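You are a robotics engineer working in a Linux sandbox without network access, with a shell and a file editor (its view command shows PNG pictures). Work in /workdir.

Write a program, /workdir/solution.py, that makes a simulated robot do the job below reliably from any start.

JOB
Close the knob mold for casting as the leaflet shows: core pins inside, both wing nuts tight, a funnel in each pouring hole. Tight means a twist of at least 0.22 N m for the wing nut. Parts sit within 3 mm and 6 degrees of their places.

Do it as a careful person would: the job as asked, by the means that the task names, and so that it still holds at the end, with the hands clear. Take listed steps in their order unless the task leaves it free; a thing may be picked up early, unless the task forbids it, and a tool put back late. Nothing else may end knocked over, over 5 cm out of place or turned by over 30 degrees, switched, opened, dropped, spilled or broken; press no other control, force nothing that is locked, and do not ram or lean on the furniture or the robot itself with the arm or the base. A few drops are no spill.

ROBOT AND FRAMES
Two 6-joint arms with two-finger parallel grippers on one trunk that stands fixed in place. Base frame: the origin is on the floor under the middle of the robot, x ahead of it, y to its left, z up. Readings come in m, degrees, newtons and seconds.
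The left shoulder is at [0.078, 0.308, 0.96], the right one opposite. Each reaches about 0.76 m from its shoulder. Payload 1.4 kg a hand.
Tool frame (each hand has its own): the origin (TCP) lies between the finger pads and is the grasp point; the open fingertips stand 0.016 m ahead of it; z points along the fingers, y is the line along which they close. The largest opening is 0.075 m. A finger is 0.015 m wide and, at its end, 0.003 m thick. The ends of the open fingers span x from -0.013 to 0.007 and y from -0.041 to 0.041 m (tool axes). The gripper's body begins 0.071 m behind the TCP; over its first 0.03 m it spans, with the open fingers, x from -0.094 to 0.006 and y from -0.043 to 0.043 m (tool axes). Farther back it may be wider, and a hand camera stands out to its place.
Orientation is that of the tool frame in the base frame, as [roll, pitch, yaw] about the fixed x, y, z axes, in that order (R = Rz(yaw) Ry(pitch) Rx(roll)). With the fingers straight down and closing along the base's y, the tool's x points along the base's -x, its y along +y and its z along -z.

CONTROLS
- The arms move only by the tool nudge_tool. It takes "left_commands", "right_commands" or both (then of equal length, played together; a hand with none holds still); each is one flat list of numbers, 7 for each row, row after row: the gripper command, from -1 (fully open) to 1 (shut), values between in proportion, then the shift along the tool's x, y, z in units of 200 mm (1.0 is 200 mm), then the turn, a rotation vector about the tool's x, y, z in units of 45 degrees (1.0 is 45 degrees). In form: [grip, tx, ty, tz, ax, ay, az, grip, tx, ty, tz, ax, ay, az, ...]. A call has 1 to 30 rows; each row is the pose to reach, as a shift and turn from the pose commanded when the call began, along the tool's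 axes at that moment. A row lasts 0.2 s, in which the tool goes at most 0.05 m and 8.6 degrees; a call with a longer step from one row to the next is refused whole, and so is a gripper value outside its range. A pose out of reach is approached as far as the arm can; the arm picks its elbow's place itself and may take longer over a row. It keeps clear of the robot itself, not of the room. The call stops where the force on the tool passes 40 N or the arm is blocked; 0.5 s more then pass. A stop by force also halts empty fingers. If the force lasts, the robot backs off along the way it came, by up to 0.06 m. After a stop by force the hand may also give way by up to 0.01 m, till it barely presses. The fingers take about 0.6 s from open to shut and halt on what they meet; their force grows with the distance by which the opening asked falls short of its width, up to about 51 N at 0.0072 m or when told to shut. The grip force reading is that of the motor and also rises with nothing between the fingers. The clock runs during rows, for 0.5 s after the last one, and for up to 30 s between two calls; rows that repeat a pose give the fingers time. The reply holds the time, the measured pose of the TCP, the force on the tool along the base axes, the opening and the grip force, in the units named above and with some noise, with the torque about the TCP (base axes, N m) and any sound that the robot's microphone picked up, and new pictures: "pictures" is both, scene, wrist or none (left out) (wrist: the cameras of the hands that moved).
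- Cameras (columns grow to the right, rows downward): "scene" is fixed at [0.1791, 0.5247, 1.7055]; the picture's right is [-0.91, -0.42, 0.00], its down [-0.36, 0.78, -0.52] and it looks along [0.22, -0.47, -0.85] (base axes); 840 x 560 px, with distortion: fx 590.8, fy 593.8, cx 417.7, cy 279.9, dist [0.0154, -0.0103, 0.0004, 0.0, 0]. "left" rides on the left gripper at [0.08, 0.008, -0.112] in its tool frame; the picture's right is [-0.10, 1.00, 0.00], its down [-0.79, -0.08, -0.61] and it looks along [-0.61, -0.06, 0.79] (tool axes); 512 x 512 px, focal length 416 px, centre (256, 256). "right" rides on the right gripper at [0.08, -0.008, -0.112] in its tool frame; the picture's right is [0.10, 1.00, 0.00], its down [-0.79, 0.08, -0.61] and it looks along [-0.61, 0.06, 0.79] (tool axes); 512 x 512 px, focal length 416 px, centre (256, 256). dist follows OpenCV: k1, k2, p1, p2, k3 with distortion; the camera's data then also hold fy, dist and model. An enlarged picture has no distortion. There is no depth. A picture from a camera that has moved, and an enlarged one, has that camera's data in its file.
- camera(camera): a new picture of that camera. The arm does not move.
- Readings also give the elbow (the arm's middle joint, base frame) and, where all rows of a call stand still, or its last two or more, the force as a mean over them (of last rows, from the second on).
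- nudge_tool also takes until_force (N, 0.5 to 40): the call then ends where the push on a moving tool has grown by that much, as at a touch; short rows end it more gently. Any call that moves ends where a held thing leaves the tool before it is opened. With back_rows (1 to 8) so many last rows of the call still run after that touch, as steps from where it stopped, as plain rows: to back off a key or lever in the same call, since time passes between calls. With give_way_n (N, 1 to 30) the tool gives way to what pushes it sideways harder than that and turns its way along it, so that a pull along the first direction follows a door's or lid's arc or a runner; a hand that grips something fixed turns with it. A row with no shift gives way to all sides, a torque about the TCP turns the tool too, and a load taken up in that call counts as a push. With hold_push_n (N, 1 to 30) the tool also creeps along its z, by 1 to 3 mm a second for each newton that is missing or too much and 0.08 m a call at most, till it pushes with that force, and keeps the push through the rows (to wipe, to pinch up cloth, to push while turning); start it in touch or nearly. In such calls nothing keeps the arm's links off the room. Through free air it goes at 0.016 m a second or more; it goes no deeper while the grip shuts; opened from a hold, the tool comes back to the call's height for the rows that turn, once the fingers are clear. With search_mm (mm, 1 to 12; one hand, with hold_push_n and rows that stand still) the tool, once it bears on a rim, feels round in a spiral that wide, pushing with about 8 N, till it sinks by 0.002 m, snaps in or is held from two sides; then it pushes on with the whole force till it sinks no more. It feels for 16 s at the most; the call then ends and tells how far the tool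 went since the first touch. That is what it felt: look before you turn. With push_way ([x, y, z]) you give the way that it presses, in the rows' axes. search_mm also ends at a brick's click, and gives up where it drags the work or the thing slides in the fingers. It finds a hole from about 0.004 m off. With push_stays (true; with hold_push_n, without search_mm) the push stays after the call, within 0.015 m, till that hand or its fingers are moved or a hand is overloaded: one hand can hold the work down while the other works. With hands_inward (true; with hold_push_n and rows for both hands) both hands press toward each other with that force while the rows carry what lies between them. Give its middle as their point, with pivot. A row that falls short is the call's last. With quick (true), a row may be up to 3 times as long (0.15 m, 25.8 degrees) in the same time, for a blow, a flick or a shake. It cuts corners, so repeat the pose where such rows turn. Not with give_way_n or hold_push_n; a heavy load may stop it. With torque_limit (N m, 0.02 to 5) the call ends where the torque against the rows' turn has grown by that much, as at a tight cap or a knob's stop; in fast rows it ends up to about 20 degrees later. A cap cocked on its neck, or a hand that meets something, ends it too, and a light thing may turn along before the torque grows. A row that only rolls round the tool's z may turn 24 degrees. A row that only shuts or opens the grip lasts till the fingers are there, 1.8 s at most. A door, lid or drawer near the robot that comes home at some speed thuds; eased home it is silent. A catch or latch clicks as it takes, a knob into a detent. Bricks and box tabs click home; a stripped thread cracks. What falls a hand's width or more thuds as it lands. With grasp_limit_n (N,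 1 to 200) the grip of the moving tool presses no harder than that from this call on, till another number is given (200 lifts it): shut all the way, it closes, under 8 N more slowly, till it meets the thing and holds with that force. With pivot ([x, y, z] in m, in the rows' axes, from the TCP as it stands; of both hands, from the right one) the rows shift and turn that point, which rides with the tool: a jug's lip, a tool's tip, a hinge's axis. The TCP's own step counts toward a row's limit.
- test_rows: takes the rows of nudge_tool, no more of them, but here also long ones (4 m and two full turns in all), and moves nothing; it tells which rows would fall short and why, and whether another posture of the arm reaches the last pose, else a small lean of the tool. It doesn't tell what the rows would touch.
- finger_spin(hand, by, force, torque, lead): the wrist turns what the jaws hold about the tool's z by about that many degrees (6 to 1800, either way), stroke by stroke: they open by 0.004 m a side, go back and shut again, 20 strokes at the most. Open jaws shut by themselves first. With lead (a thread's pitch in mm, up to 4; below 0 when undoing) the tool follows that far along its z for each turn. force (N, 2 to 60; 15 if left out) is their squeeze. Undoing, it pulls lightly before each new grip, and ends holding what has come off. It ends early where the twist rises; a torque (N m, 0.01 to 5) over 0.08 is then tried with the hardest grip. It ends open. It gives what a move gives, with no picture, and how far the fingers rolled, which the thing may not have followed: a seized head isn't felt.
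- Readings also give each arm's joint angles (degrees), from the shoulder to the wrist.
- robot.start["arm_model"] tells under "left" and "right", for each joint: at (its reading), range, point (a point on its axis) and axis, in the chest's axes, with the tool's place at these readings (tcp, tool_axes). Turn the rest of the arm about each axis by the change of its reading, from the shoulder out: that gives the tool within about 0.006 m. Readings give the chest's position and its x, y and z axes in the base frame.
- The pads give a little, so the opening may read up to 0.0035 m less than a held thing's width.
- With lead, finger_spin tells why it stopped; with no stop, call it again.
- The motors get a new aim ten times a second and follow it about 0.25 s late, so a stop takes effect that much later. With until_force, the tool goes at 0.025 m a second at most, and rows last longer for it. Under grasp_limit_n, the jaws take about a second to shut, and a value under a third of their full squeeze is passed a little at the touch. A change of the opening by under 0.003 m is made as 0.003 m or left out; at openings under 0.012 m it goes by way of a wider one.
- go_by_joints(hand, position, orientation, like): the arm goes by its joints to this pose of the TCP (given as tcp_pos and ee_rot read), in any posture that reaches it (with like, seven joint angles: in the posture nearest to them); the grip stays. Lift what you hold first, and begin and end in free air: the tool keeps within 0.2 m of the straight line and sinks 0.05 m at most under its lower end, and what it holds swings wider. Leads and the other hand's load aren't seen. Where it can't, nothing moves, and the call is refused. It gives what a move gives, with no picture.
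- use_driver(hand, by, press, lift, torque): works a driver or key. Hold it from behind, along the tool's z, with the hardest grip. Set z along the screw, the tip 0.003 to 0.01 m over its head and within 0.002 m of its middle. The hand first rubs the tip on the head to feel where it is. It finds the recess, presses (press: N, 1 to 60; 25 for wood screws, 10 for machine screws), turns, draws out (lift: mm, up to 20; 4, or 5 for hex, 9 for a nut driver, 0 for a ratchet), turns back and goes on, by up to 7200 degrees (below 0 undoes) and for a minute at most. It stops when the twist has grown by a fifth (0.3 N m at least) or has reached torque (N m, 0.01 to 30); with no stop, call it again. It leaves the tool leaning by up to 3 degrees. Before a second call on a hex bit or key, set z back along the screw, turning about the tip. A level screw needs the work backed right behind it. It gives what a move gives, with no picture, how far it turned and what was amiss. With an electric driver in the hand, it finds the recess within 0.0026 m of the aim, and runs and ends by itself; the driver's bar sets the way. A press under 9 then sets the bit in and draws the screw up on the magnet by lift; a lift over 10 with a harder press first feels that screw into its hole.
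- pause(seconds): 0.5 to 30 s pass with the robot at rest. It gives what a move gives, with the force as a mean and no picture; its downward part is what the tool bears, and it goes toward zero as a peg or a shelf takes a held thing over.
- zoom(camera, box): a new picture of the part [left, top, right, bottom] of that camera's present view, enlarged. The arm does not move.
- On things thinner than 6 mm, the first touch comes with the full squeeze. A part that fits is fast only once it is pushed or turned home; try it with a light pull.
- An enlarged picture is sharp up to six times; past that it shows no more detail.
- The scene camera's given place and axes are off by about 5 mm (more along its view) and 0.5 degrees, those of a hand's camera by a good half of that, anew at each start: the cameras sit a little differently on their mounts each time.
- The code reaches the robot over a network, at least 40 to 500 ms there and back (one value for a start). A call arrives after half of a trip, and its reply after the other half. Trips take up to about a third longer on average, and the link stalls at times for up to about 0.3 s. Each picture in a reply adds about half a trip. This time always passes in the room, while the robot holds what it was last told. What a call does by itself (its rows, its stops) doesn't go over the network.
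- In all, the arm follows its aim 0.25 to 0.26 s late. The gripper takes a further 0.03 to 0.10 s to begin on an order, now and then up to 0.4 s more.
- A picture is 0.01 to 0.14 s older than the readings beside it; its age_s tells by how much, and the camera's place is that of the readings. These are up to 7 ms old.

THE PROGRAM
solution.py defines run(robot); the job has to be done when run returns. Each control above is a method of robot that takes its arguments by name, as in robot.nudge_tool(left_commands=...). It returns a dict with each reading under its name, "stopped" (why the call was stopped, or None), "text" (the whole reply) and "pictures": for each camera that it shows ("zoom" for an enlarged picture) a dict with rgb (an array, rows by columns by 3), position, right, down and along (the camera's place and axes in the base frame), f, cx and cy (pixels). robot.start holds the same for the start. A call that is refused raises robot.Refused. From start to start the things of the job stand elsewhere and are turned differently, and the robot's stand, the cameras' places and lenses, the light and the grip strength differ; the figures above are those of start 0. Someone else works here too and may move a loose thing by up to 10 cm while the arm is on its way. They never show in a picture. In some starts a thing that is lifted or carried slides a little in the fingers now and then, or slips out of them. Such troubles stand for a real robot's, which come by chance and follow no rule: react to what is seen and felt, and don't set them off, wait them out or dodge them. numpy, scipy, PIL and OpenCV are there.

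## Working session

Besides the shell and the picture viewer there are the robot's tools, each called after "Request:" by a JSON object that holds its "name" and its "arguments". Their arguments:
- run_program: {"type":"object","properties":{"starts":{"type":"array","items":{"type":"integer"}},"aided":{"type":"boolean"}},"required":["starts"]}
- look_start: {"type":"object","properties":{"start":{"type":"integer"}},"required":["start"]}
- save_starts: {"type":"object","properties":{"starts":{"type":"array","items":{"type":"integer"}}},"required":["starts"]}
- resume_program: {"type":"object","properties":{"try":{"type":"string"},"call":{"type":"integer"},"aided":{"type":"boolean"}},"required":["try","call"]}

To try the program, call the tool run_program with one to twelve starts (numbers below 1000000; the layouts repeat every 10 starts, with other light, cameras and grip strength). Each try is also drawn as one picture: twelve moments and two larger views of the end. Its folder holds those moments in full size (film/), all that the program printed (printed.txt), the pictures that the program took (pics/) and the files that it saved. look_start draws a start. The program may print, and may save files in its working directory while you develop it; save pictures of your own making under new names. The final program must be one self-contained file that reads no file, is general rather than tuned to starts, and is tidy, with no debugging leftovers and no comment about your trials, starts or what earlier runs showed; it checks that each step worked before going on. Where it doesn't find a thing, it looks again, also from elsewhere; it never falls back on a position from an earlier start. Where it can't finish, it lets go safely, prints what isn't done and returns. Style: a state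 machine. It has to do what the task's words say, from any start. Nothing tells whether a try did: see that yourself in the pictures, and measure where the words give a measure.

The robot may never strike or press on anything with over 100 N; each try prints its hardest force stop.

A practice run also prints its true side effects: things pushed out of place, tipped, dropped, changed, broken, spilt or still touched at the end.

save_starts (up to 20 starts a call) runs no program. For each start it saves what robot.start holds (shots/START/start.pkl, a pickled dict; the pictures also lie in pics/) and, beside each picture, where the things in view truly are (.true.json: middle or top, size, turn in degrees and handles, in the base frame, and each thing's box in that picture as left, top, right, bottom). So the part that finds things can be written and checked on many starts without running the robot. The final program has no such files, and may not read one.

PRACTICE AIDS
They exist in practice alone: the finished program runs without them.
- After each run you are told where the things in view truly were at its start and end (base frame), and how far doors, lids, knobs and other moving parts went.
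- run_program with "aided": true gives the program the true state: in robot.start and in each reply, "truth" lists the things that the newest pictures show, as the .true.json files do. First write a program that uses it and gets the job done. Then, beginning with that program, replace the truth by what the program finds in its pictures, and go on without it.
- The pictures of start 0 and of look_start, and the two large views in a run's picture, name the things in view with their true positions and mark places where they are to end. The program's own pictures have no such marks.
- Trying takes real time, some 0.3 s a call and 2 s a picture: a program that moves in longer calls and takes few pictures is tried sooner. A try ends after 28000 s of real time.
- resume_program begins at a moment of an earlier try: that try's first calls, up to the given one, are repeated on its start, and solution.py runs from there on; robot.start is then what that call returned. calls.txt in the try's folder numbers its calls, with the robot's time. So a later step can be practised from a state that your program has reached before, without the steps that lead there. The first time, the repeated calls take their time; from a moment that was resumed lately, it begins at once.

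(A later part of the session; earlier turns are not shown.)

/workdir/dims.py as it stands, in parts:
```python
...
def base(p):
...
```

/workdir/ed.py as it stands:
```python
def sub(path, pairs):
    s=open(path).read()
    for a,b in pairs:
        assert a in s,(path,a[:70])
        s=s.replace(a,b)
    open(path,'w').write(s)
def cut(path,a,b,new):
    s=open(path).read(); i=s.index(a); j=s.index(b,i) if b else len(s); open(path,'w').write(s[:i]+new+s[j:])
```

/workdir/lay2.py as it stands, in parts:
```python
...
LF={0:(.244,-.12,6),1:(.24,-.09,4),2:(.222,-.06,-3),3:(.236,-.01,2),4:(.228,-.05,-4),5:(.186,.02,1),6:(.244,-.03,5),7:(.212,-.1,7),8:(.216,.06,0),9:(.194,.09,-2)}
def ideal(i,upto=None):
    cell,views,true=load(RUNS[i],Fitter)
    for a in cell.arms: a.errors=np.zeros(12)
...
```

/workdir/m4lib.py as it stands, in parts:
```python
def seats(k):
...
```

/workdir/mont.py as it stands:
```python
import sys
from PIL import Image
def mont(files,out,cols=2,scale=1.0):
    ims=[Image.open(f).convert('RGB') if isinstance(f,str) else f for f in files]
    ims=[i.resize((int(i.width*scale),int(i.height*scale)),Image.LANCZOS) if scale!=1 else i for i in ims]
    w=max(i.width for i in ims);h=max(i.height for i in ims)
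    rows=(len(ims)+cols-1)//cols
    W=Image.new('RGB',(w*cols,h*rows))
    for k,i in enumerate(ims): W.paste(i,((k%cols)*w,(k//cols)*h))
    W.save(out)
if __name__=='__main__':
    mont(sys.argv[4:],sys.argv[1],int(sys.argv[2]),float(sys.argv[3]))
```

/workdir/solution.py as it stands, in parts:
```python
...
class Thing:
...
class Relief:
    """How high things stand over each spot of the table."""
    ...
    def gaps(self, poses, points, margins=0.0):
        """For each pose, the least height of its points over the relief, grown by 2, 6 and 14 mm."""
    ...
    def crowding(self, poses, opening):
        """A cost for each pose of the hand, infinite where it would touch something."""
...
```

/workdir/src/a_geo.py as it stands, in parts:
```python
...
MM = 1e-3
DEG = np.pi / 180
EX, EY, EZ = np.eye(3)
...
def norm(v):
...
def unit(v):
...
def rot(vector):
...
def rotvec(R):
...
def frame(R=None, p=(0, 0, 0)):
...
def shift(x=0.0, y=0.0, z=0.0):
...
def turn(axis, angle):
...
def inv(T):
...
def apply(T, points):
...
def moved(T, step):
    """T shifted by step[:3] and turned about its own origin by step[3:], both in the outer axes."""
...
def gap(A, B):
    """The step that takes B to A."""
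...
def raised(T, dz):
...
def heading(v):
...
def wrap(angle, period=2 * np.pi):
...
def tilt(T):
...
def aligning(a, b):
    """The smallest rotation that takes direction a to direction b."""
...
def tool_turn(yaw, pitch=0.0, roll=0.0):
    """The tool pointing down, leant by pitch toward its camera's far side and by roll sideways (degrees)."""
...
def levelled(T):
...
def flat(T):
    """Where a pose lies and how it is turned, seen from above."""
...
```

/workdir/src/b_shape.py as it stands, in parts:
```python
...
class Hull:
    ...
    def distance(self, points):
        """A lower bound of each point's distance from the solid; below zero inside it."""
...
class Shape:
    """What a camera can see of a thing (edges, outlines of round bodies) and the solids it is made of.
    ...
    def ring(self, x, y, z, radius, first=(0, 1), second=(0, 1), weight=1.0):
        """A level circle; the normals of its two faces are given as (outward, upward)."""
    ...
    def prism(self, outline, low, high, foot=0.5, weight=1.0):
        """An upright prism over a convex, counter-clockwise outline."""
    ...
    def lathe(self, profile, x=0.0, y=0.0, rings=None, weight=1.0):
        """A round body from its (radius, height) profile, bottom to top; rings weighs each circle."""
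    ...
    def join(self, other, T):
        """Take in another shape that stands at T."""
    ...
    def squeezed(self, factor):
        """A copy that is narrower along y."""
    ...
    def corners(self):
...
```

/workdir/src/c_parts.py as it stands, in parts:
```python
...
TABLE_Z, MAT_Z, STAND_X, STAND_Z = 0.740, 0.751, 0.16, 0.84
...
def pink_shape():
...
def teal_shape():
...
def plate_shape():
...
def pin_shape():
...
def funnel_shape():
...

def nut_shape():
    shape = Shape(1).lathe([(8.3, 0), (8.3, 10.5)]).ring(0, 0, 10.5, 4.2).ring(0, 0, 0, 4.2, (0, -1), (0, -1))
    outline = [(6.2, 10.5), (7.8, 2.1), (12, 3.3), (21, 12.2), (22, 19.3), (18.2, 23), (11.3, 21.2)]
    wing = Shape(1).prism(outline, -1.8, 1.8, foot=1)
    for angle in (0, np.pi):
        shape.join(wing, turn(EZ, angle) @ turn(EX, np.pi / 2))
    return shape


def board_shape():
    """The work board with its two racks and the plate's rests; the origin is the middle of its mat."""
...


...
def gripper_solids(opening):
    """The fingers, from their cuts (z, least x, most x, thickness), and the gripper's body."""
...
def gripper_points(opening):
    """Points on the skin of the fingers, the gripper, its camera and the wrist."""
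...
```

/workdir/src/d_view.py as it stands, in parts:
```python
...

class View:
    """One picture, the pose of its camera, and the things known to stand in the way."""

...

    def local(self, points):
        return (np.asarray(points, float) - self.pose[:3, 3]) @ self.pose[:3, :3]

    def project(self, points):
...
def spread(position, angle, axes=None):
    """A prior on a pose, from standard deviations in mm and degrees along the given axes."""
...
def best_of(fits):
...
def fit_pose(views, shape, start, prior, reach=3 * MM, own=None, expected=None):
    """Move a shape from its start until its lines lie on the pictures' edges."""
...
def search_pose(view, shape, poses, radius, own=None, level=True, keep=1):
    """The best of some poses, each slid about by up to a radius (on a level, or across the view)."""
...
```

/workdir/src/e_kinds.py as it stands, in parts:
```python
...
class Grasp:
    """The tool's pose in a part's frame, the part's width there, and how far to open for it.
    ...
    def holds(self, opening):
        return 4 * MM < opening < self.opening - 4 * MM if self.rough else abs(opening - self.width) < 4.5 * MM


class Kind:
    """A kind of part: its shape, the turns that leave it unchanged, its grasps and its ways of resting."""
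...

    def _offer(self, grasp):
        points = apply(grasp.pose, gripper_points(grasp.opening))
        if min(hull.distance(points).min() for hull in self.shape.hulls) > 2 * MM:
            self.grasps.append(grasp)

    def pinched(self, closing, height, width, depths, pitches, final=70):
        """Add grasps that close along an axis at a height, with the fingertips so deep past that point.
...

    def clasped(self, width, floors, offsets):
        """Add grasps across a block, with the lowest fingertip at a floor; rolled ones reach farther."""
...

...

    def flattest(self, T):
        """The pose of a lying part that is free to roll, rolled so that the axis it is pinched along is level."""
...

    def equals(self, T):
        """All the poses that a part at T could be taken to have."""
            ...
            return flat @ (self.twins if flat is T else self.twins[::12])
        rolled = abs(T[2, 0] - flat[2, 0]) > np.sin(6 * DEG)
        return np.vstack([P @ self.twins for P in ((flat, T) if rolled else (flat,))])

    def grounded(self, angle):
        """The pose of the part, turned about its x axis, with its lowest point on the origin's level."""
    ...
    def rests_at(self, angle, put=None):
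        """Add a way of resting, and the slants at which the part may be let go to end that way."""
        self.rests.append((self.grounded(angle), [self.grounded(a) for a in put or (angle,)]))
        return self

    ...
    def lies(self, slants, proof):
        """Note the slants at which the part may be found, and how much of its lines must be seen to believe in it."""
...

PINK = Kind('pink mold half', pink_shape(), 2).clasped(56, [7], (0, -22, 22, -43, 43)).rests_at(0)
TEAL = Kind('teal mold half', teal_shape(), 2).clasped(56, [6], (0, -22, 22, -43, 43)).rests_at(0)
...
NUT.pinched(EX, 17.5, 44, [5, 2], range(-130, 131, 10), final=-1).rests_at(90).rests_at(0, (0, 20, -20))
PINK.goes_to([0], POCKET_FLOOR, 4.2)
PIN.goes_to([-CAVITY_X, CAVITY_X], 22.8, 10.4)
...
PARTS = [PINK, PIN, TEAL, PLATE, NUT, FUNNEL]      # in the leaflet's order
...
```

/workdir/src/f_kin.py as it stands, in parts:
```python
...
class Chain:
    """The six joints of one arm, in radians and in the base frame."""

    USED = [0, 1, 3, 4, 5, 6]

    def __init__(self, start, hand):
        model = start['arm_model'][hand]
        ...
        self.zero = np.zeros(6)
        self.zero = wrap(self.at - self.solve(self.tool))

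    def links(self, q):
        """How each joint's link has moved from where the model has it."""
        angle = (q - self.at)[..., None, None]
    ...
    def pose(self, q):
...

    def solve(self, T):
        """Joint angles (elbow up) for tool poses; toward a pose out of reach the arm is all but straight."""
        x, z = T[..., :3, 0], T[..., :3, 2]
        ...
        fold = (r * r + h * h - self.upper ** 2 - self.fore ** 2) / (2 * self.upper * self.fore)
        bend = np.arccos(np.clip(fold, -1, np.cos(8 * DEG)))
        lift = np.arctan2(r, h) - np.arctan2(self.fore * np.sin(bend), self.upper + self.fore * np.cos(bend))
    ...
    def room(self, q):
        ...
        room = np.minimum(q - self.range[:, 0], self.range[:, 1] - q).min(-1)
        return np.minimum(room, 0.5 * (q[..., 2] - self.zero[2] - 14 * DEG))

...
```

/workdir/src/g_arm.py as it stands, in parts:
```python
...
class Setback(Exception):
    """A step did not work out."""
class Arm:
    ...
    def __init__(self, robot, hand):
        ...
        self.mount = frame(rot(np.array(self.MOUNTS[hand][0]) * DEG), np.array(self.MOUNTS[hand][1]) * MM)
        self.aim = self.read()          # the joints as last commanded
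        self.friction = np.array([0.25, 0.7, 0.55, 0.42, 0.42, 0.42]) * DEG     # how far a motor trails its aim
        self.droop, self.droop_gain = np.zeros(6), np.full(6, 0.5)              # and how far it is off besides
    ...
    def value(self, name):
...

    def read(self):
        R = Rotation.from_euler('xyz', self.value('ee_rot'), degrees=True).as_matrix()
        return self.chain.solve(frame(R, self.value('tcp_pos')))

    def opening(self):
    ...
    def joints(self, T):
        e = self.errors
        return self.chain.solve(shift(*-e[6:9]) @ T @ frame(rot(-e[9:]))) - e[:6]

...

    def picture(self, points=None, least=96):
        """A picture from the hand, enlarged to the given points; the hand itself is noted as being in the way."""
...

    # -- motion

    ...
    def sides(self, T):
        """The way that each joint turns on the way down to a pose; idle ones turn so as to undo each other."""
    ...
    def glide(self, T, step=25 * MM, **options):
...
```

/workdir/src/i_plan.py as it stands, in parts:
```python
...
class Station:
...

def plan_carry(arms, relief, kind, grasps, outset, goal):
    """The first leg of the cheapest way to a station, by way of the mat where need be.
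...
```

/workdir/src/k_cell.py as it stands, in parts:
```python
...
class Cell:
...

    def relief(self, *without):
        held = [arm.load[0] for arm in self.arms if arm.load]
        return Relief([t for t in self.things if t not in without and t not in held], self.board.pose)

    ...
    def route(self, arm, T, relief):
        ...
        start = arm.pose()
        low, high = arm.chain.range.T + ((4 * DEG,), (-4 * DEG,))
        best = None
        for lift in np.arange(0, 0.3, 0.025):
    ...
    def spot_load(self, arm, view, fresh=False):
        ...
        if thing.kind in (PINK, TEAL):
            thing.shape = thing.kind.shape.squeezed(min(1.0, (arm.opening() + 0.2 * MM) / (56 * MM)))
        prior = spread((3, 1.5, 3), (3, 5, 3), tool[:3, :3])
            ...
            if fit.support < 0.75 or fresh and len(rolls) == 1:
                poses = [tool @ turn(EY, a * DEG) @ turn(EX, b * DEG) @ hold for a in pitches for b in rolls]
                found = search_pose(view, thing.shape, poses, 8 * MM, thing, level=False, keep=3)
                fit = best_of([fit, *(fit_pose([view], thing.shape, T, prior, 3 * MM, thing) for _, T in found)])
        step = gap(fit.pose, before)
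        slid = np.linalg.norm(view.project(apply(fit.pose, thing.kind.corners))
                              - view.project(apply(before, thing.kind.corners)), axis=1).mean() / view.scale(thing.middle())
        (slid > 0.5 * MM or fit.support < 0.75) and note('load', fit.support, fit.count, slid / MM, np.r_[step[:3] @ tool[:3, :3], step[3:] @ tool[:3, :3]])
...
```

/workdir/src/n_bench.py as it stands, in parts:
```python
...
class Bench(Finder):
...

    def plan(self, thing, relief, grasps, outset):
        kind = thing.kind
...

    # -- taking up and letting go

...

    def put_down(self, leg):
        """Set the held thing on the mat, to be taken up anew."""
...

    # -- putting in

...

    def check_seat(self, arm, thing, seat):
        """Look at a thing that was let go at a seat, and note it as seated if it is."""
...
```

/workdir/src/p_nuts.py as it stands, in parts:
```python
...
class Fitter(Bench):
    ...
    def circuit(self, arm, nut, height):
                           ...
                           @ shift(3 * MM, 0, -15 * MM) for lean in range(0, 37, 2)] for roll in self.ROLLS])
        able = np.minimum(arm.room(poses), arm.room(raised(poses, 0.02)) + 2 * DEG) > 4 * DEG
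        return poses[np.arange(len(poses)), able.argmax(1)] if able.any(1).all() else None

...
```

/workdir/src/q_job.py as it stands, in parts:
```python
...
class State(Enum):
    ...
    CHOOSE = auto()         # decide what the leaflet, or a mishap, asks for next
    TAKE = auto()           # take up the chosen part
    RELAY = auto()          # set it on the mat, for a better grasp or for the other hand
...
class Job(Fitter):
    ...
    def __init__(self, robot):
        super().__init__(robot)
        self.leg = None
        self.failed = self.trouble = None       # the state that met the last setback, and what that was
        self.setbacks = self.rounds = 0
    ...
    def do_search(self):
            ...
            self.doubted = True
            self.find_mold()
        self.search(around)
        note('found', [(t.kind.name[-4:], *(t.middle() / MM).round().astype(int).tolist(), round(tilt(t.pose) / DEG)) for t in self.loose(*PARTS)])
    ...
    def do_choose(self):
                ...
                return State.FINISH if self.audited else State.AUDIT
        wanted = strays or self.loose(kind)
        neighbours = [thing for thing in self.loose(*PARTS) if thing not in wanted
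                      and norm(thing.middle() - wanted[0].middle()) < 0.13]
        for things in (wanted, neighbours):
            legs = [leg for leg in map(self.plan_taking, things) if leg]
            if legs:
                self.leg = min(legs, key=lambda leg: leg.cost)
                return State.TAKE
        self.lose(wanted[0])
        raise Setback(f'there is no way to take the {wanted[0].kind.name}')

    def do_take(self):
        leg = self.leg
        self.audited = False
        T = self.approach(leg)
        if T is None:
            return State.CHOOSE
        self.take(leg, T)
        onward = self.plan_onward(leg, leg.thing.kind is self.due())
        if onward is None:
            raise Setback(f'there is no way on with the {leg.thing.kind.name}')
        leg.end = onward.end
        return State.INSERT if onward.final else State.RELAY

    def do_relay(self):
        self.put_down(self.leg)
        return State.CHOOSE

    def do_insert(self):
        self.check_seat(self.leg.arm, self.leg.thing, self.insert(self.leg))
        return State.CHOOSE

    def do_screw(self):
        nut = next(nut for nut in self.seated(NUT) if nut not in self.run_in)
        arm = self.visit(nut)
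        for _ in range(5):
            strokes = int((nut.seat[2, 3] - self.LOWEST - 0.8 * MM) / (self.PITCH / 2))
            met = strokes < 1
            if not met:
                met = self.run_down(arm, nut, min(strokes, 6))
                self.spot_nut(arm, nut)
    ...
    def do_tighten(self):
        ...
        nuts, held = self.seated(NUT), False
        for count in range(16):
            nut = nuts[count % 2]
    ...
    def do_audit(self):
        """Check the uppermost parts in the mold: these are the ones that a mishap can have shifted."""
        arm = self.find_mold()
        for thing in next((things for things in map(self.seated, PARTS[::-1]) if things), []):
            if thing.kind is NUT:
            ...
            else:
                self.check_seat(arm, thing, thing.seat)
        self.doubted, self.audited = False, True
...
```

```bash
cd /workdir && cp -r src src_044
for s in 60 61 62 63 64 65 66 67 68 69; do echo -n "$s: "; grep -E "\] (closed|plan)" runs/044_start$s/log.txt | grep -A1 -E "plan (pink|teal)" | grep closed | awk '{printf "%s/%s ", $4,$5}'; echo; done; python3 - <<'E'
from dev import *
s=pickle.load(open('shots/0/start.pkl','rb')); c=Chain(s,'left'); print(c.range/DEG, c.zero/DEG, c.upper,c.fore,c.neck,c.lead,c.foot,c.cross)
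E
```

```text
60: 0.0532/50.8 0.0548/51.1 
61: 0.0529/58.7 0.0589/59.1 0.0529/58.4 
62: 0.053/56.9 0.0571/56.7 0.053/57.1 
63: 0.0531/52.5 0.0531/52.9 
64: 0.053/56.9 0.0565/56.8 
65: 0.053/53.4 0.053/53.5 
66: 0.0532/52.7 0.0532/54.0 
67: 0.0531/54.3 0.0531/54.3 
68: 0.053/60.1 0.053/60.1 
69: 0.0532/56.3 0.0532/56.3 
[[-148.  173.]
 [ -88.  118.]
 [   2.  175.]
 [ -88.   88.]
 [   2.  178.]
 [-118.  118.]] [  0.02  -0.01  13.76 -13.75  90.    -0.  ] 0.2640518322328492 0.2522337609160551 0.07400096955006591 0.019996501293416305 [0.06 0.3  0.96] [-0.04 -0.   -0.17]
```

```bash
cd /workdir && python3 - <<'E'
from ed import *
# ---- kinematics
sub('src/f_kin.py',[
("""    USED = [0, 1, 3, 4, 5, 6]
""","""    USED = [0, 1, 3, 4, 5, 6]
    LEAST_BEND = 22 * DEG       # the arm doesn't follow its aim well with a straighter elbow
"""),
('''    def solve(self, T):
        """Joint angles (elbow up) for tool poses; toward a pose out of reach the arm is all but straight."""''',
'''    def solve(self, T, least_bend=0.0):
        """Joint angles (elbow up) for tool poses; toward a pose out of reach the elbow keeps a least bend."""'''),
("np.cos(8 * DEG)))","np.cos(least_bend)))"),
("return np.minimum(room, 0.5 * (q[..., 2] - self.zero[2] - 14 * DEG))","return np.minimum(room, q[..., 2] - self.zero[2] - self.LEAST_BEND - DEG)"),
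("""        self.zero = wrap(self.at - self.solve(self.tool))
""","""        self.zero = wrap(self.at - self.solve(self.tool))
        self.limits = self.range.T + ((4 * DEG,), (-4 * DEG,))
        self.limits[0, 2] = self.zero[2] + self.LEAST_BEND
"""),
])
sub('src/g_arm.py',[
("""        self.aim = self.read()          # the joints as last commanded
""","""        self.given_mount = inv(self.reading()) @ camera_pose(robot.start['pictures'][hand])
        self.aim = self.read()          # the joints as last commanded
"""),
("""    def read(self):
        R = Rotation.from_euler('xyz', self.value('ee_rot'), degrees=True).as_matrix()
        return self.chain.solve(frame(R, self.value('tcp_pos')))
""","""    def reading(self):
        return frame(Rotation.from_euler('xyz', self.value('ee_rot'), degrees=True).as_matrix(), self.value('tcp_pos'))

    def read(self):
        return self.chain.solve(self.reading())
"""),
("return self.chain.solve(shift(*-e[6:9]) @ T @ frame(rot(-e[9:]))) - e[:6]",
 "return self.chain.solve(shift(*-e[6:9]) @ T @ frame(rot(-e[9:])), Chain.LEAST_BEND + e[2]) - e[:6]"),
])
cut('src/g_arm.py',"    def picture(self","    # -- motion",'''    def snap(self, points):
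        """A picture from the hand as the robot gives it, enlarged to the given points, if any."""
        if points is not None:
            pixels = np.clip(View(self.robot.start['pictures'][self.hand], self.pose() @ self.mount).project(points), 0, 511)
            side = float(np.clip(np.ptp(pixels, axis=0).max(), 96, 512))
            corner = np.clip((pixels.min(0) + pixels.max(0) - side) / 2, 0, 512 - side)
            if side < 440:
                return self.robot.zoom(camera=self.hand, box=[int(v) for v in (*corner, *(corner + side))])['pictures']['zoom']
        return self.robot.camera(camera=self.hand)['pictures'][self.hand]

    def picture(self, points=None):
        """A view from the hand at rest; the hand itself is noted as being in the way."""
        for _ in range(3):
            picture = self.snap(points)
            since = gap(camera_pose(picture), self.reading() @ self.given_mount)
            if norm(since[:3]) < 3 * MM and norm(since[3:]) < 0.3 * DEG:
                break
            note('unrest', since)
            self.reply = self.robot.pause(seconds=1.0)
        view = View(picture, self.pose() @ self.mount)
        view.screens.append((self, gripper_solids(self.opening()), self.pose(), 1.0 * MM))
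        return view

''')
sub('src/d_view.py',[
('''class View:
''','''def camera_pose(picture):
    return frame(np.column_stack([picture[axis] for axis in ('right', 'down', 'along')]), picture['position'])


class View:
'''),
('''    def local(self, points):''','''    def carry(self, T):
        """Move the camera, and all that is in its way, by T."""
        self.pose = T @ self.pose
        self.screens = [(name, shape, T @ pose, grow) for name, shape, pose, grow in self.screens]

    def local(self, points):'''),
])
sub('src/k_cell.py',[("        low, high = arm.chain.range.T + ((4 * DEG,), (-4 * DEG,))\n","        low, high = arm.chain.limits\n")])
# ---- parts
cut('src/c_parts.py',"def nut_shape","def board_shape",'''def nut_shape():
    shape = Shape(1).lathe([(8.5, 0), (8.5, 10.75)]).ring(0, 0, 10.75, 4.3).ring(0, 0, 0, 4.3, (0, -1), (0, -1))
    outline = [(6.35, 10.75), (8, 2.15), (12.3, 3.4), (21.5, 12.5), (22.5, 19.75), (18.6, 23.5), (11.55, 21.7)]
    wing = Shape(1).prism(outline, -1.85, 1.85, foot=1)
    for angle in (0, np.pi):
        shape.join(wing, turn(EZ, angle) @ turn(EX, np.pi / 2))
    return shape


''')
sub('src/e_kinds.py',[
("        return 4 * MM < opening < self.opening - 4 * MM if self.rough else abs(opening - self.width) < 4.5 * MM",
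 "        return (4 * MM if self.rough else self.width - 4.5 * MM) < opening < self.opening - 3 * MM"),
("""    def _offer(self, grasp):
        points = apply(grasp.pose, gripper_points(grasp.opening))
        if min(hull.distance(points).min() for hull in self.shape.hulls) > 2 * MM:""",
"""    def _offer(self, grasp, spare=2.0):
        points = apply(grasp.pose, gripper_points(grasp.opening))
        if min(hull.distance(points).min() for hull in self.shape.hulls) > spare * MM:"""),
("""        rolled = abs(T[2, 0] - flat[2, 0]) > np.sin(6 * DEG)
        return np.vstack([P @ self.twins for P in ((flat, T) if rolled else (flat,))])""",
"""        roll = abs(T[2, 0] - flat[2, 0])
        return np.vstack([P @ self.twins for P in [flat] * int(roll < np.sin(30 * DEG)) + [T] * int(roll > np.sin(6 * DEG))])"""),
])
cut('src/e_kinds.py',"    def clasped(","    def flattest",'''    def clasped(self, width, floors, offsets, overlap):
        """Add grasps across a block, with the lowest fingertip at a floor and both so far below its top.

        Rolled and skewed ones reach farther; the block may turn in a skewed one."""
        open_tips, shut_tips = (np.array([[(x, side * half, 15) for x in (-6, 6)] for side in (-1, 1)]) * MM
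                                for half in (40, width / 2))
        square = product([0], (*range(-30, 20, 10), *range(20, 51, 5)), (0, -4, 4, -8, 8, -13, 13))
        skewed = product((-20, -10, 10, 20), (30, 40, 50), (0, -7, 7))
        for (yaw, pitch, roll), (rank, floor), x in product([*square, *skewed], enumerate(floors), offsets):
            pose = tool_turn(yaw, pitch) @ turn(EX, roll * DEG) @ shift(z=-7 * MM)
            pose = shift(x * MM, 0, (floor - 0.35 * abs(roll)) * MM - apply(pose, open_tips)[..., 2].min()) @ pose
            if apply(pose, shut_tips)[..., 2].min(1).max() < self.corners[:, 2].max() - overlap * MM:
                cost = 1.5 * rank + (abs(roll) + 0.6 * abs(yaw)) / 4 + 3 * abs(x) / max(offsets)
                self._offer(Grasp(pose, width * MM, 0.075, cost, not yaw), 3.5)
        return self

    def scooped(self, slant, height, yaws=range(0, 360, 15)):
        """Add rough grasps for the part lying at a slant, aimed at a height on its axis; at yaw 0 they close across that."""
        rest = self.flattest(self.grounded(slant))
        aim = apply(rest, (0, 0, height * MM)) * (1, 1, 0)
        for yaw, pitch in product(yaws, (-20, 0, 20, 30, 35, 40, 45)):
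            width = 2 * np.abs((apply(rest, self.corners) - aim) @ tool_turn(yaw + 90)[:3, 1]).max()
            pose = shift(*aim) @ shift(z=(2.5 + abs(pitch) / 15) * MM) @ tool_turn(yaw + 90, pitch) @ shift(z=-14.5 * MM)
            self._offer(Grasp(inv(rest) @ pose, width, 0.008 * np.ceil(width / 0.008 + 1), 5, False, rest[2, :3]))
        return self

''')
cut('src/e_kinds.py',"PINK = Kind(","PINK.goes_to",'''PINK = Kind('pink mold half', pink_shape(), 2).clasped(56, [7], (0, -22, 22, -43, 43), 7).rests_at(0)
TEAL = Kind('teal mold half', teal_shape(), 2).clasped(56, [6], (0, -22, 22, -43, 43), 8).rests_at(0)
PLATE = Kind('clamp plate', plate_shape(), 2).clasped(50, [-4, 1], (0, -25, 25, -50, 50), 6).rests_at(0)
PIN = Kind('core pin', pin_shape(), 24).pinched(EY, 23.5, 12, [4, 2, 0.5], range(-120, 121, 5)).scooped(90, 15).rests_at(90)
FUNNEL = Kind('funnel', funnel_shape(), 24).pinched(EY, 39, 34, [10], range(-120, 121, 5)).scooped(70, 26).rests_at(70)
NUT = Kind('wing nut', nut_shape(), 2).pinched(EY, 6, 17, [4, 1], range(-30, 41, 5))
NUT.pinched(EY, 6, 17, [4], (*range(-130, -30, 10), *range(50, 131, 10)), final=-1)
NUT.pinched(EX, 17.5, 45, [5, 2], (*range(0, 90, 5), *range(90, 270, 10), *range(270, 360, 5)), final=-1)
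NUT.scooped(90, 16, (-15, 15, 165, 195)).scooped(117, 16, (-15, 15, 165, 195))
NUT.rests_at(117, (90, 117)).rests_at(0, (0, 15, -15, 30, -30))
''')
E
python3 - <<'E'
from dev import *
for k in PARTS: print(k.name,len(k.grasps),sum(g.final for g in k.grasps),sum(g.rough for g in k.grasps))
print(tool_turn(0,20)-turn(EY,np.pi-20*DEG))
for g in NUT.grasps:
    if g.rough: print(g.width,g.opening,g.pose[:3,1],g.pose[:3,3]/MM,g.up); 
E
```

```text
pink mold half 530 420 0
core pin 453 165 168
teal mold half 506 414 0
clamp plate 719 469 0
wing nut 370 60 56
funnel 266 58 168
[[-0.  0. -0.  0.]
 [ 0.  0.  0.  0.]
 [ 0.  0. -0.  0.]
 [ 0.  0.  0.  0.]]
0.045407805021276976 0.056 [-0.97 -0.   -0.26] [ 1.28  8.96 11.21] [-0.  1.  0.]
0.045407805021276976 0.056 [-0.97 -0.   -0.26] [-0.   8.5 16. ] [-0.  1.  0.]
0.045407805021276976 0.056 [-0.97 -0.   -0.26] [-1.28  8.96 20.79] [-0.  1.  0.]
0.045407805021276976 0.056 [-0.97 -0.   -0.26] [-1.88  8.56 23.  ] [-0.  1.  0.]
0.045407805021276976 0.056 [-0.97 -0.   -0.26] [-2.15  8.21 24.03] [-0.  1.  0.]
0.045407805021276976 0.056 [-0.97 -0.   -0.26] [-2.41  7.77 25.  ] [-0.  1.  0.]
0.045407805021276976 0.056 [-0.97 -0.   -0.26] [-2.65  7.25 25.9 ] [-0.  1.  0.]
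0.045407805021276976 0.056 [-0.97 -0.    0.26] [-1.28  8.96 11.21] [-0.  1.  0.]
0.045407805021276976 0.056 [-0.97 -0.    0.26] [-0.   8.5 16. ] [-0.  1.  0.]
0.045407805021276976 0.056 [-0.97 -0.    0.26] [ 1.28  8.96 20.79] [-0.  1.  0.]
0.045407805021276976 0.056 [-0.97 -0.    0.26] [ 1.88  8.56 23.  ] [-0.  1.  0.]
0.045407805021276976 0.056 [-0.97 -0.    0.26] [ 2.15  8.21 24.03] [-0.  1.  0.]
0.045407805021276976 0.056 [-0.97 -0.    0.26] [ 2.41  7.77 25.  ] [-0.  1.  0.]
0.045407805021276976 0.056 [-0.97 -0.    0.26] [ 2.65  7.25 25.9 ] [-0.  1.  0.]
0.045407805021276976 0.056 [0.97 0.   0.26] [-1.28  8.96 20.79] [-0.  1.  0.]
0.045407805021276976 0.056 [0.97 0.   0.26] [-0.   8.5 16. ] [-0.  1.  0.]
0.045407805021276976 0.056 [0.97 0.   0.26] [ 1.28  8.96 11.21] [-0.  1.  0.]
0.045407805021276976 0.056 [0.97 0.   0.26] [1.88 8.56 9.  ] [-0.  1.  0.]
0.045407805021276976 0.056 [0.97 0.   0.26] [2.15 8.21 7.97] [-0.  1.  0.]
0.045407805021276976 0.056 [0.97 0.   0.26] [2.41 7.77 7.  ] [-0.  1.  0.]
0.045407805021276976 0.056 [0.97 0.   0.26] [2.65 7.25 6.1 ] [-0.  1.  0.]
0.04540780502127698 0.056 [ 0.97  0.   -0.26] [ 1.28  8.96 20.79] [-0.  1.  0.]
0.04540780502127698 0.056 [ 0.97  0.   -0.26] [-0.   8.5 16. ] [-0.  1.  0.]
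0.04540780502127698 0.056 [ 0.97  0.   -0.26] [-1.28  8.96 11.21] [-0.  1.  0.]
0.04540780502127698 0.056 [ 0.97  0.   -0.26] [-1.88  8.56  9.  ] [-0.  1.  0.]
0.04540780502127698 0.056 [ 0.97  0.   -0.26] [-2.15  8.21  7.97] [-0.  1.  0.]
0.04540780502127698 0.056 [ 0.97  0.   -0.26] [-2.41  7.77  7.  ] [-0.  1.  0.]
0.04540780502127698 0.056 [ 0.97  0.   -0.26] [-2.65  7.25  6.1 ] [-0.  1.  0.]
0.04563098825051155 0.056 [-0.97 -0.12 -0.23] [1.28 8.76 6.16] [-0.    0.89 -0.45]
0.04563098825051155 0.056 [-0.97 -0.12 -0.23] [-0.   10.52 10.64] [-0.    0.89 -0.45]
0.04563098825051155 0.056 [-0.97 -0.12 -0.23] [-1.28 13.11 14.7 ] [-0.    0.89 -0.45]
0.04563098825051155 0.056 [-0.97 -0.12 -0.23] [-1.88 13.75 16.85] [-0.    0.89 -0.45]
0.04563098825051155 0.056 [-0.97 -0.12 -0.23] [-2.15 13.91 17.93] [-0.    0.89 -0.45]
0.04563098825051155 0.056 [-0.97 -0.12 -0.23] [-2.41 13.96 18.99] [-0.    0.89 -0.45]
0.04563098825051155 0.056 [-0.97 -0.12 -0.23] [-2.65 13.91 20.03] [-0.    0.89 -0.45]
0.04563098825051155 0.056 [-0.97  0.12  0.23] [-1.28  8.76  6.16] [-0.    0.89 -0.45]
0.04563098825051155 0.056 [-0.97  0.12  0.23] [-0.   10.52 10.64] [-0.    0.89 -0.45]
0.04563098825051155 0.056 [-0.97  0.12  0.23] [ 1.28 13.11 14.7 ] [-0.    0.89 -0.45]
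0.04563098825051155 0.056 [-0.97  0.12  0.23] [ 1.88 13.75 16.85] [-0.    0.89 -0.45]
0.04563098825051155 0.056 [-0.97  0.12  0.23] [ 2.15 13.91 17.93] [-0.    0.89 -0.45]
0.04563098825051155 0.056 [-0.97  0.12  0.23] [ 2.41 13.96 18.99] [-0.    0.89 -0.45]
0.04563098825051155 0.056 [-0.97  0.12  0.23] [ 2.65 13.91 20.03] [-0.    0.89 -0.45]
0.04563098825051155 0.056 [0.97 0.12 0.23] [-1.28 13.11 14.7 ] [-0.    0.89 -0.45]
0.04563098825051155 0.056 [0.97 0.12 0.23] [-0.   10.52 10.64] [-0.    0.89 -0.45]
0.04563098825051155 0.056 [0.97 0.12 0.23] [1.28 8.76 6.16] [-0.    0.89 -0.45]
0.04563098825051155 0.056 [0.97 0.12 0.23] [1.88 7.39 4.37] [-0.    0.89 -0.45]
0.04563098825051155 0.056 [0.97 0.12 0.23] [2.15 6.62 3.61] [-0.    0.89 -0.45]
0.04563098825051155 0.056 [0.97 0.12 0.23] [2.41 5.79 2.95] [-0.    0.89 -0.45]
0.04563098825051155 0.056 [0.97 0.12 0.23] [2.65 4.92 2.38] [-0.    0.89 -0.45]
0.04563098825051155 0.056 [ 0.97 -0.12 -0.23] [ 1.28 13.11 14.7 ] [-0.    0.89 -0.45]
0.04563098825051155 0.056 [ 0.97 -0.12 -0.23] [-0.   10.52 10.64] [-0.    0.89 -0.45]
0.04563098825051155 0.056 [ 0.97 -0.12 -0.23] [-1.28  8.76  6.16] [-0.    0.89 -0.45]
0.04563098825051155 0.056 [ 0.97 -0.12 -0.23] [-1.88  7.39  4.37] [-0.    0.89 -0.45]
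0.04563098825051155 0.056 [ 0.97 -0.12 -0.23] [-2.15  6.62  3.61] [-0.    0.89 -0.45]
0.04563098825051155 0.056 [ 0.97 -0.12 -0.23] [-2.41  5.79  2.95] [-0.    0.89 -0.45]
0.04563098825051155 0.056 [ 0.97 -0.12 -0.23] [-2.65  4.92  2.38] [-0.    0.89 -0.45]
```

```bash
cd /workdir && python3 - <<'E'
from ed import *
sub('src/e_kinds.py',[("(0, -4, 4, -8, 8, -13, 13))","(0, -7, 7, -13, 13))"),(".scooped(70, 26)",".scooped(70, 22.5)")])
# ---- planner
cut('src/i_plan.py',"def plan_carry",None,'''def plan_carry(arms, relief, kind, grasps, outset, goal, direct):
    """The first leg of the cheapest way to a station, by way of the mat where need be or where it may not be direct.

    outset is the cost of beginning with each arm and grasp."""
    extra = np.array([grasp.cost for grasp in grasps])
    options = [(goal.costs + (0 if direct else np.inf), goal, True)]
    if (outset + extra + options[0][0]).min() > 9:
        stops = []
        for spot, spot_cost in free_spots(relief, kind, arms):
            for rest, puts in kind.rests:
                take = Station(arms, relief, grasps, kind.equals(spot @ rest))
                poses, costs = zip(*((T, 0.06 * off / DEG) for put, off in puts for T in kind.equals(spot @ put)))
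                stops.append((take, take if len(puts) == 1 else Station(arms, relief, grasps, poses, costs), spot_cost + 6))
        for _ in range(3):
            onward = np.min([goal.costs, *(costs for costs, _, _ in options)], axis=0)
            options[1:] = [(put.costs + cost + (take.costs + extra + onward).min(), put, False)
                           for take, put, cost in stops]
    costs, station, final = min(options, key=lambda option: (outset + extra + option[0]).min())
    total = outset + extra + costs
    best = np.unravel_index(total.argmin(), total.shape)
    if not np.isfinite(total[best]):
        return None
    return Leg(arms[best[0]], grasps[best[1]], station.parts[best], final, float(total[best]))


def plan_push(arms, around, relief, thing):
    """An arm, and its poses before and after a push with shut fingers that leaves a thing easier to take; or None.

    The relief around the thing is without it."""
    kind, start = thing.kind, raised(thing.pose, around.lift(thing))
    middle, corners = apply(start, kind.middle), apply(start, kind.corners)
    outline = np.vstack([kind.corners, kind.shape.edges[::3, :3]])
    turns = np.array([tool_turn(yaw, pitch) @ shift(z=-15 * MM) for yaw in range(0, 360, 15) for pitch in (0, 15, 30, 40)])
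    extra = np.array([grasp.cost for grasp in kind.grasps])
    best = np.inf, None
    for angle, length in product(np.arange(0, 360, 15) * DEG, (0.025, 0.05, 0.08)):
        way = np.array([np.cos(angle), np.sin(angle), 0])
        path = np.array([shift(*(way * s)) @ start for s in np.arange(5 * MM, length + 0.01, 5 * MM)])
        inside = (np.abs(apply(inv(around.board), middle + length * way)[:2]) < (0.2, 0.36)).all()
        if not inside or around.gaps(path, outline)[:, 0].min() < -3 * MM or middle[0] + length * way[0] < STAND_X + 0.07:
            continue
        behind = ((middle - corners) @ way).max()
        tip = np.r_[middle[:2] - behind * way[:2], corners[:, 2].min() + 3.5 * MM]
        firsts = np.vstack([shift(*(tip - spare * way)) @ turns for spare in (8 * MM, 16 * MM, 24 * MM)])
        lasts = np.vstack([shift(*(tip + (length - 4 * MM) * way)) @ turns] * 3)
        costs = np.array([np.maximum(strain(arm, firsts, 0.0), strain(arm, lasts, 0.0)) for arm in arms])
        for poses, room in ((firsts, relief), (raised(firsts, 0.02), relief), (lasts, around), ((firsts + lasts) / 2, around)):
            able = np.isfinite(costs).any(0)
            costs[:, able] += 0.4 * room.crowding(poses[able], 0.0)
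        if costs.min() < best[0]:
            ends = [shift(*(middle + length * way)) @ turn(EZ, yaw * DEG) @ shift(*-middle) @ start for yaw in (-25, 0, 25)]
            then = [min((Station(arms, around, kind.grasps, kind.equals(T)).costs + extra).min(), 20) for T in ends]
            i, j = np.unravel_index(costs.argmin(), costs.shape)
            best = min(best, (costs.min() + np.mean(then) + 20 * length, (arms[i], firsts[j], lasts[j])), key=lambda b: b[0])
    return best[1]
''')
sub('src/e_kinds.py',[
("self.rests.append((self.grounded(angle), [self.grounded(a) for a in put or (angle,)]))",
 "self.rests.append((self.grounded(angle), [(self.grounded(a), abs(a - angle) * DEG) for a in put or (angle,)]))")])
sub('src/i_plan.py',[("0.06 * off / DEG","3 * off")])
# ---- bench
cut('src/n_bench.py',"    def plan(self, thing","    # -- taking up and letting go",'''    # -- planning

    def relief_ahead(self, thing, kinds):
        """The relief without a thing, as it will be once the parts of some kinds are in their seats."""
        return self.relief(thing, more=[Thing(kind, self.base.pose @ seat) for kind in kinds for seat in self.free_seats(kind)])

    def source(self, thing, relief):
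        """The station at which a resting thing is taken up. A grasp that was tried before costs more."""
        station = Station(self.arms, relief, thing.kind.grasps, thing.kind.equals(raised(thing.pose, relief.lift(thing))))
        for arm, T in self.grasped:
            tools = station.tools[self.arms.index(arm)]
            alike = np.linalg.norm(tools[:, :3, :3] - T[:3, :3], axis=(1, 2)) < 0.25
            station.costs[self.arms.index(arm)] += 2 * (alike & (np.linalg.norm(tools[:, :3, 3] - T[:3, 3], axis=1) < 0.015))
        return station

    def toil(self, thing, relief):
        """The cost of the best way to take a thing up."""
        return (self.source(thing, relief).costs + [grasp.cost for grasp in thing.kind.grasps]).min()

    def goal(self, kind, relief, grasps, slack=0.0):
        """The station at which a kind of part is let go in one of its seats."""
        poses = [self.base.pose @ seat @ twin for seat in self.free_seats(kind) for twin in (PIN if kind is NUT else kind).twins]
        station = Station(self.arms, relief, grasps, poses, slack=slack + {PLATE: 12, PIN: -1}.get(kind, 4) * MM)
        station.costs[:, [not grasp.final for grasp in grasps]] = np.inf
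        return station

    def plan_taking(self, things):
        """The first leg for the handiest of some resting things, or None."""
        options = []
        for thing in things:
            now, later = self.relief(thing), self.relief_ahead(thing, PARTS[:PARTS.index(thing.kind)])
            source, goal = self.source(thing, now), self.goal(thing.kind, later, thing.kind.grasps)
            costs = source.costs + [grasp.cost for grasp in thing.kind.grasps]
            if np.isfinite(costs.min()):
                options.append((min((costs + goal.costs).min(), costs.min() + 20), thing, now.lift(thing), later, source, goal))
        for _, thing, lift, relief, source, goal in sorted(options, key=lambda option: option[0]):
            kind = thing.kind
            leg = plan_carry(self.arms, relief, kind, kind.grasps, source.costs, goal, kind is self.due())
            if leg:
                note('plan', kind.name, leg.arm.hand, leg.cost, leg.final, 'w', leg.grasp.width, 'lean put', 180 - tilt(leg.end @ leg.grasp.pose) / DEG, 'part tilt', tilt(leg.end) / DEG)
                leg.thing = thing
                leg.start = raised(source.parts[self.arms.index(leg.arm), kind.grasps.index(leg.grasp)], -lift)
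                return leg
        return None

    def plan_onward(self, leg):
        """A leg toward the seat for a thing as it truly sits in the fingers, or None."""
        (thing, hold), relief = leg.arm.load, self.relief()
        grasps = [*thing.kind.grasps, Grasp(inv(hold), leg.grasp.width, leg.grasp.opening)]
        outset = np.full((2, len(grasps)), np.inf)
        outset[self.arms.index(leg.arm), -1] = 0
        return plan_carry(self.arms, relief, thing.kind, grasps, outset, self.goal(thing.kind, relief, grasps, 1.5 * MM), True)

''')
sub('src/k_cell.py',[
("""    def relief(self, *without):
        held = [arm.load[0] for arm in self.arms if arm.load]
        return Relief([t for t in self.things if t not in without and t not in held], self.board.pose)""",
"""    def relief(self, *without, more=()):
        held = [arm.load[0] for arm in self.arms if arm.load]
        return Relief([t for t in (*self.things, *more) if t not in without and t not in held], self.board.pose)"""),
("""            thing.shape = thing.kind.shape.squeezed(min(1.0, (arm.opening() + 0.2 * MM) / (56 * MM)))""",
"""            thing.shape = thing.kind.shape.squeezed(min(arm.opening() / MM + 0.2, 53.3) / 56)"""),
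("""                poses = [tool @ turn(EY, a * DEG) @ turn(EX, b * DEG) @ hold for a in pitches for b in rolls]
""","""                poses = [tool @ turn(EY, a * DEG) @ turn(EX, b * DEG) @ hold for a in pitches for b in rolls]
                if not thing.kind.small:
                    skew = rotvec(aligning(hold[:3, 1], EY * np.sign(hold[1, 1])))
                    poses += [tool @ shift(z=7 * MM) @ turn(skew, share) @ shift(z=-7 * MM) @ hold
                              for share in np.linspace(0, 1, int(norm(skew) / (2.5 * DEG)) + 1)[1:]]
"""),
])
cut('src/n_bench.py',"    def put_down(self","    # -- putting in",'''    def put_down(self, leg, planned):
        """Set the held thing on the mat, to be taken up anew. Where it has slid in the fingers and the arm
        can't make up for that, the tool keeps to its planned pose."""
        arm = leg.arm
        (thing, hold), relief = arm.load, self.relief()
        floor, exact = apply(leg.end, thing.kind.corners)[:, 2].min(), leg.end @ inv(hold)
        for share in np.linspace(0, 1, 5):
            T = moved(exact, share * gap(planned, exact))
            T = raised(T, floor - apply(T @ hold, thing.kind.corners)[:, 2].min())
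            if np.isfinite(strain(arm, T, leg.grasp.opening) + relief.crowding(raised(T, 3 * MM)[None], leg.grasp.opening)):
                break
        self.travel(arm, raised(T, 0.03))
        arm.glide(raised(T, 0.008))
        arm.glide(raised(T, -0.004), 4 * MM, free=False)
        note('relay', share, gap(arm.pose(), T), arm.value('ft_force').tolist())
        self.release(arm, leg.grasp.opening)
        if tilt(thing.pose) < 40 * DEG:
            thing.pose = frame(levelled(thing.pose)[:3, :3], (*thing.pose[:2, 3], floor))
        if not self.spot(arm, thing, 0.02):
            self.lose(thing)

    def put_back(self, leg):
        """Set the held thing down where it was taken up."""
        self.put_down(Leg(leg.arm, leg.grasp, leg.start, False, 0), self.grasped[-1][1])

    def push(self, thing):
        """Shove a thing that can't be taken where it lies. Tells whether there was a way to do so."""
        plan = plan_push(self.arms, self.relief(thing), self.relief(), thing)
        if plan is None:
            return False
        arm, first, last = plan
        arm.grip = 1.0
        self.travel(arm, raised(first, 0.05))
        before = thing.middle()
        note('push', thing.kind.name, arm.hand, (before / MM).round().tolist(), gap(last, first), 180 - tilt(first) / DEG)
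        if not self.spot(arm, thing, 0.02):
            self.lose(thing)
        elif norm((thing.middle() - before)[:2]) < 10 * MM:
            first, last = (shift(*(thing.middle() - before)[:2]) @ T for T in (first, last))
            arm.glide(raised(first, 0.02))
            arm.reach(first, 1.5 * MM, 2)
            arm.glide(last, 6 * MM, free=False)
            arm.glide(shift(*(8 * MM * unit(gap(first, last)[:3]))) @ arm.pose(), 6 * MM)
            arm.glide(raised(arm.pose(), 0.05))
            thing.pose = shift(*(gap(last, first)[:2] * 0.7)) @ thing.pose
            self.lose(thing)
        return True

''')
cut('src/n_bench.py',"    def check_seat(self",None,'''    def check_seat(self, thing, seat, arm=None):
        """Look at a thing that was let go at a seat, and note it as seated if it is. The hand that let go of a small
        one may judge alone; otherwise it takes views from two sides."""
        kind, views, eyes = thing.kind, [], []
        thing.seat, thing.pose = None, self.base.pose @ seat
        fit, sits = best_of([]), False
        for count in range(int(arm is None or not kind.small), 4):
            if count:
                arm = self.overlook(thing.middle(), self.relief(), 0.24, eyes)
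            fresh = [arm.picture()] + ([arm.picture(thing.corners(0.02))] if kind.small else [])
            eyes.append(fresh[0].pose[:3, 3])
            before = self.base.pose
            if not self.spot_mold(fresh, 0.015):
                continue
            place = thing.pose = self.base.pose @ seat
            for view in views:
                view.carry(self.base.pose @ inv(before))
            views.append(self.screen(fresh[-1]))
            starts = [place] + [T for view in views for _, T in search_pose(view, kind.shape, [place], 6 * MM, thing, level=False)]
            prior = spread((1, 1, 2), 3) if kind.small and len(views) == 1 else spread(3, 3)
            fit = best_of(fit_pose(views, kind.shape, T, prior, 3 * MM, thing, place) for T in starts)
            off = inv(place) @ fit.pose
            note('PLACED', kind.name, len(views), fit.support, fit.count, gap(off, np.eye(4)))
            trace('placed', views[-1], [(kind.shape, fit.pose), (self.mold(), self.base.pose)])
            sits = norm(off[:2, 3]) < 3.5 * MM and off[2, 3] < 2.5 * MM and tilt(off) < (6 if kind.small else 1.5) * DEG
            if sits and fit.support > 0.6 and (kind.small or len(views) > 1):
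                break
        if fit.support < 0.5 or not likely(views[-1], kind, fit.pose):
            self.lose(thing)
            raise Setback(f'the {kind.name} did not stay in its place')
        if not sits:
            thing.pose = fit.pose
            raise Setback(f'the {kind.name} does not sit right')
        thing.seat = seat if kind.small else seat @ flat(off)
        thing.pose = self.base.pose @ thing.seat
''')
# ---- nuts
sub('src/p_nuts.py',[
("""        able = np.minimum(arm.room(poses), arm.room(raised(poses, 0.02)) + 2 * DEG) > 4 * DEG
        return poses[np.arange(len(poses)), able.argmax(1)] if able.any(1).all() else None""",
"""        room = np.minimum(arm.room(poses), arm.room(raised(poses, 0.02)) + 2 * DEG) / DEG
        cost = np.where(room > 4, np.maximum(9 - room, 0) + 1.2 * np.arange(poses.shape[1]), np.inf)
        return poses[np.arange(len(poses)), cost.argmin(1)] if np.isfinite(cost).any(1).all() else None"""),
])
# ---- job
sub('src/q_job.py',[
("""    TAKE = auto() ""","""    PUSH = auto()           # shove a part that can't be taken where it lies
    TAKE = auto() """),
("self.leg = None\n","self.leg = self.stuck = None\n        self.cleared = set()                    # loose parts that the growing mold won't hem in\n"),
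("for count in range(16):","for count in range(40):"),
("""        arm = self.find_mold()
        for thing in next""","""        self.find_mold()
        for thing in next"""),
("self.check_seat(arm, thing, thing.seat)","self.check_seat(thing, thing.seat)"),
("self.check_seat(self.leg.arm, self.leg.thing, self.insert(self.leg))","self.check_seat(self.leg.thing, self.insert(self.leg), self.leg.arm)"),
("self.put_down(self.leg)\n","self.put_down(self.leg, self.leg.end @ self.leg.grasp.pose)\n"),
])
cut('src/q_job.py',"        wanted = strays or","    def do_relay",'''        wanted = strays or self.loose(kind)
        self.leg = self.plan_taking(self.hemmed_in()) or self.plan_taking(wanted) or self.plan_taking(self.blocking(wanted))
        self.stuck = wanted[0]
        return State.TAKE if self.leg else State.PUSH

    def hemmed_in(self):
        """A part, if there is one, that is better moved now, since the mold will stand in the way when its turn comes."""
        for thing in self.loose(*PARTS):
            if thing not in self.cleared and not self.seated(PLATE):
                later = self.toil(thing, self.relief_ahead(thing, PARTS[:PARTS.index(thing.kind) + thing.kind.small]))
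                if thing.kind is not self.due() and later > max(8, self.toil(thing, self.relief(thing)) + 2):
                    return [thing]
                self.cleared.add(thing)
        return []

    def blocking(self, wanted):
        """The loose parts without which one of those wanted could be taken."""
        return [other for other in self.loose(*PARTS) if other not in wanted and any(
            norm(other.middle() - thing.middle()) < 0.15 and self.toil(thing, self.relief(thing, other)) < np.inf
            for thing in wanted)]

    def do_push(self):
        if not self.push(self.stuck):
            self.lose(self.stuck)
            raise Setback(f'there is no way to take the {self.stuck.kind.name}')
        return State.CHOOSE

    def do_take(self):
        leg = self.leg
        self.audited = False
        T = self.approach(leg)
        if T is None:
            return State.CHOOSE
        self.take(leg, T)
        if not leg.final:
            return State.RELAY
        onward = self.plan_onward(leg)
        if onward is None:
            raise Setback(f'there is no way on with the {leg.thing.kind.name}')
        leg.end, leg.grasp = onward.end, onward.grasp
        return State.INSERT if onward.final else State.RELAY

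''')
E
cat > tplan.py <<'E'
from lay2 import *
from multiprocessing import Pool
def one(i):
    t0=time.time(); cell=ideal(i,None,Job); s='%d:'%i
    for n in range(40):
        k=cell.due()
        if not k: break
        wanted=cell.loose(k); t1=time.time()
        l=cell.plan_taking(cell.hemmed_in()) or cell.plan_taking(wanted) or cell.plan_taking(cell.blocking(wanted))
        if not l:
            t=wanted[0]; p=plan_push(cell.arms,cell.relief(t),cell.relief(),t)
            if p: s+=' PUSH %s %s'%(k.name[-4:],(gap(p[2],p[1])[:2]/MM).round()); t.pose=shift(*gap(p[2],p[1])[:2]*0.8)@t.pose; continue
            s+=' %s FAIL;'%k.name[-6:]; t.seat=cell.free_seats(k)[0]; t.pose=cell.base.pose@t.seat; continue
        t=l.thing; g=l.grasp.pose
        s+=' %s %s%.0f/%.0f>%.0f%s%s%s'%(t.kind.name.replace(' mold half','')[-4:],l.arm.hand[0],l.cost*(-1 if l.grasp.rough else 1),180-tilt(l.start@g)/DEG,180-tilt(l.end@g)/DEG,'' if t.kind.small or abs(g[1,1])>.999 else '(y%.0fr%.0f)'%(np.arcsin(g[0,1])/DEG,np.arcsin(g[2,1])/DEG),'[%.0fs]'%(time.time()-t1) if time.time()-t1>8 else '',';' if l.final else '')
        if l.final:
            t.seat=min(cell.free_seats(k),key=lambda S:norm(gap(cell.base.pose@S,l.end)[:2]))
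            if k is NUT: t.seat=raised(t.seat,-0.0075)
            t.pose=cell.base.pose@t.seat
        else:
            t.pose=l.end if tilt(l.end)>40*DEG else frame(levelled(l.end)[:3,:3],(*l.end[:2,3],MAT_Z))
            if t.kind is NUT and tilt(l.end)>40*DEG: t.pose=shift(*t.middle()[:2],MAT_Z)@turn(EZ,heading(l.end[:3,2])+np.pi/2)@NUT.grounded(117)
    return s+' %.0fs'%(time.time()-t0)
cv2.setNumThreads(1)
with Pool(2) as p:
    for s in p.imap(one,[int(i) for i in (sys.argv[1] if len(sys.argv)>1 else '0123456789')]): print(s,flush=True)
E
sed -i 's/def ideal(i,upto=None):/def ideal(i,upto=None,cls=None):/; s/load(RUNS\[i\],Fitter)/load(RUNS[i],cls or Fitter)/' lay2.py; OMP_NUM_THREADS=1 timeout 570 python3 tplan.py
```

```text
multiprocessing.pool.RemoteTraceback: 
"""
Traceback (most recent call last):
  File "/workdir/tplan.py", line 4, in one
    t0=time.time(); cell=ideal(i,None,Job); s='%d:'%i
       ^^^^
NameError: name 'time' is not defined. Did you forget to import 'time'?
"""

The above exception was the direct cause of the following exception:

Traceback (most recent call last):
  File "/workdir/tplan.py", line 26, in <module>
    for s in p.imap(one,[int(i) for i in (sys.argv[1] if len(sys.argv)>1 else '0123456789')]): print(s,flush=True)
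             ~~~~~~^^^^^^^^^^^^^^^^^^^^^^^^^^^^^^^^^^^^^^^^^^^^^^^^^^^^^^^^^^^^^^^^^^^^^^^^^^
NameError: name 'time' is not defined
```

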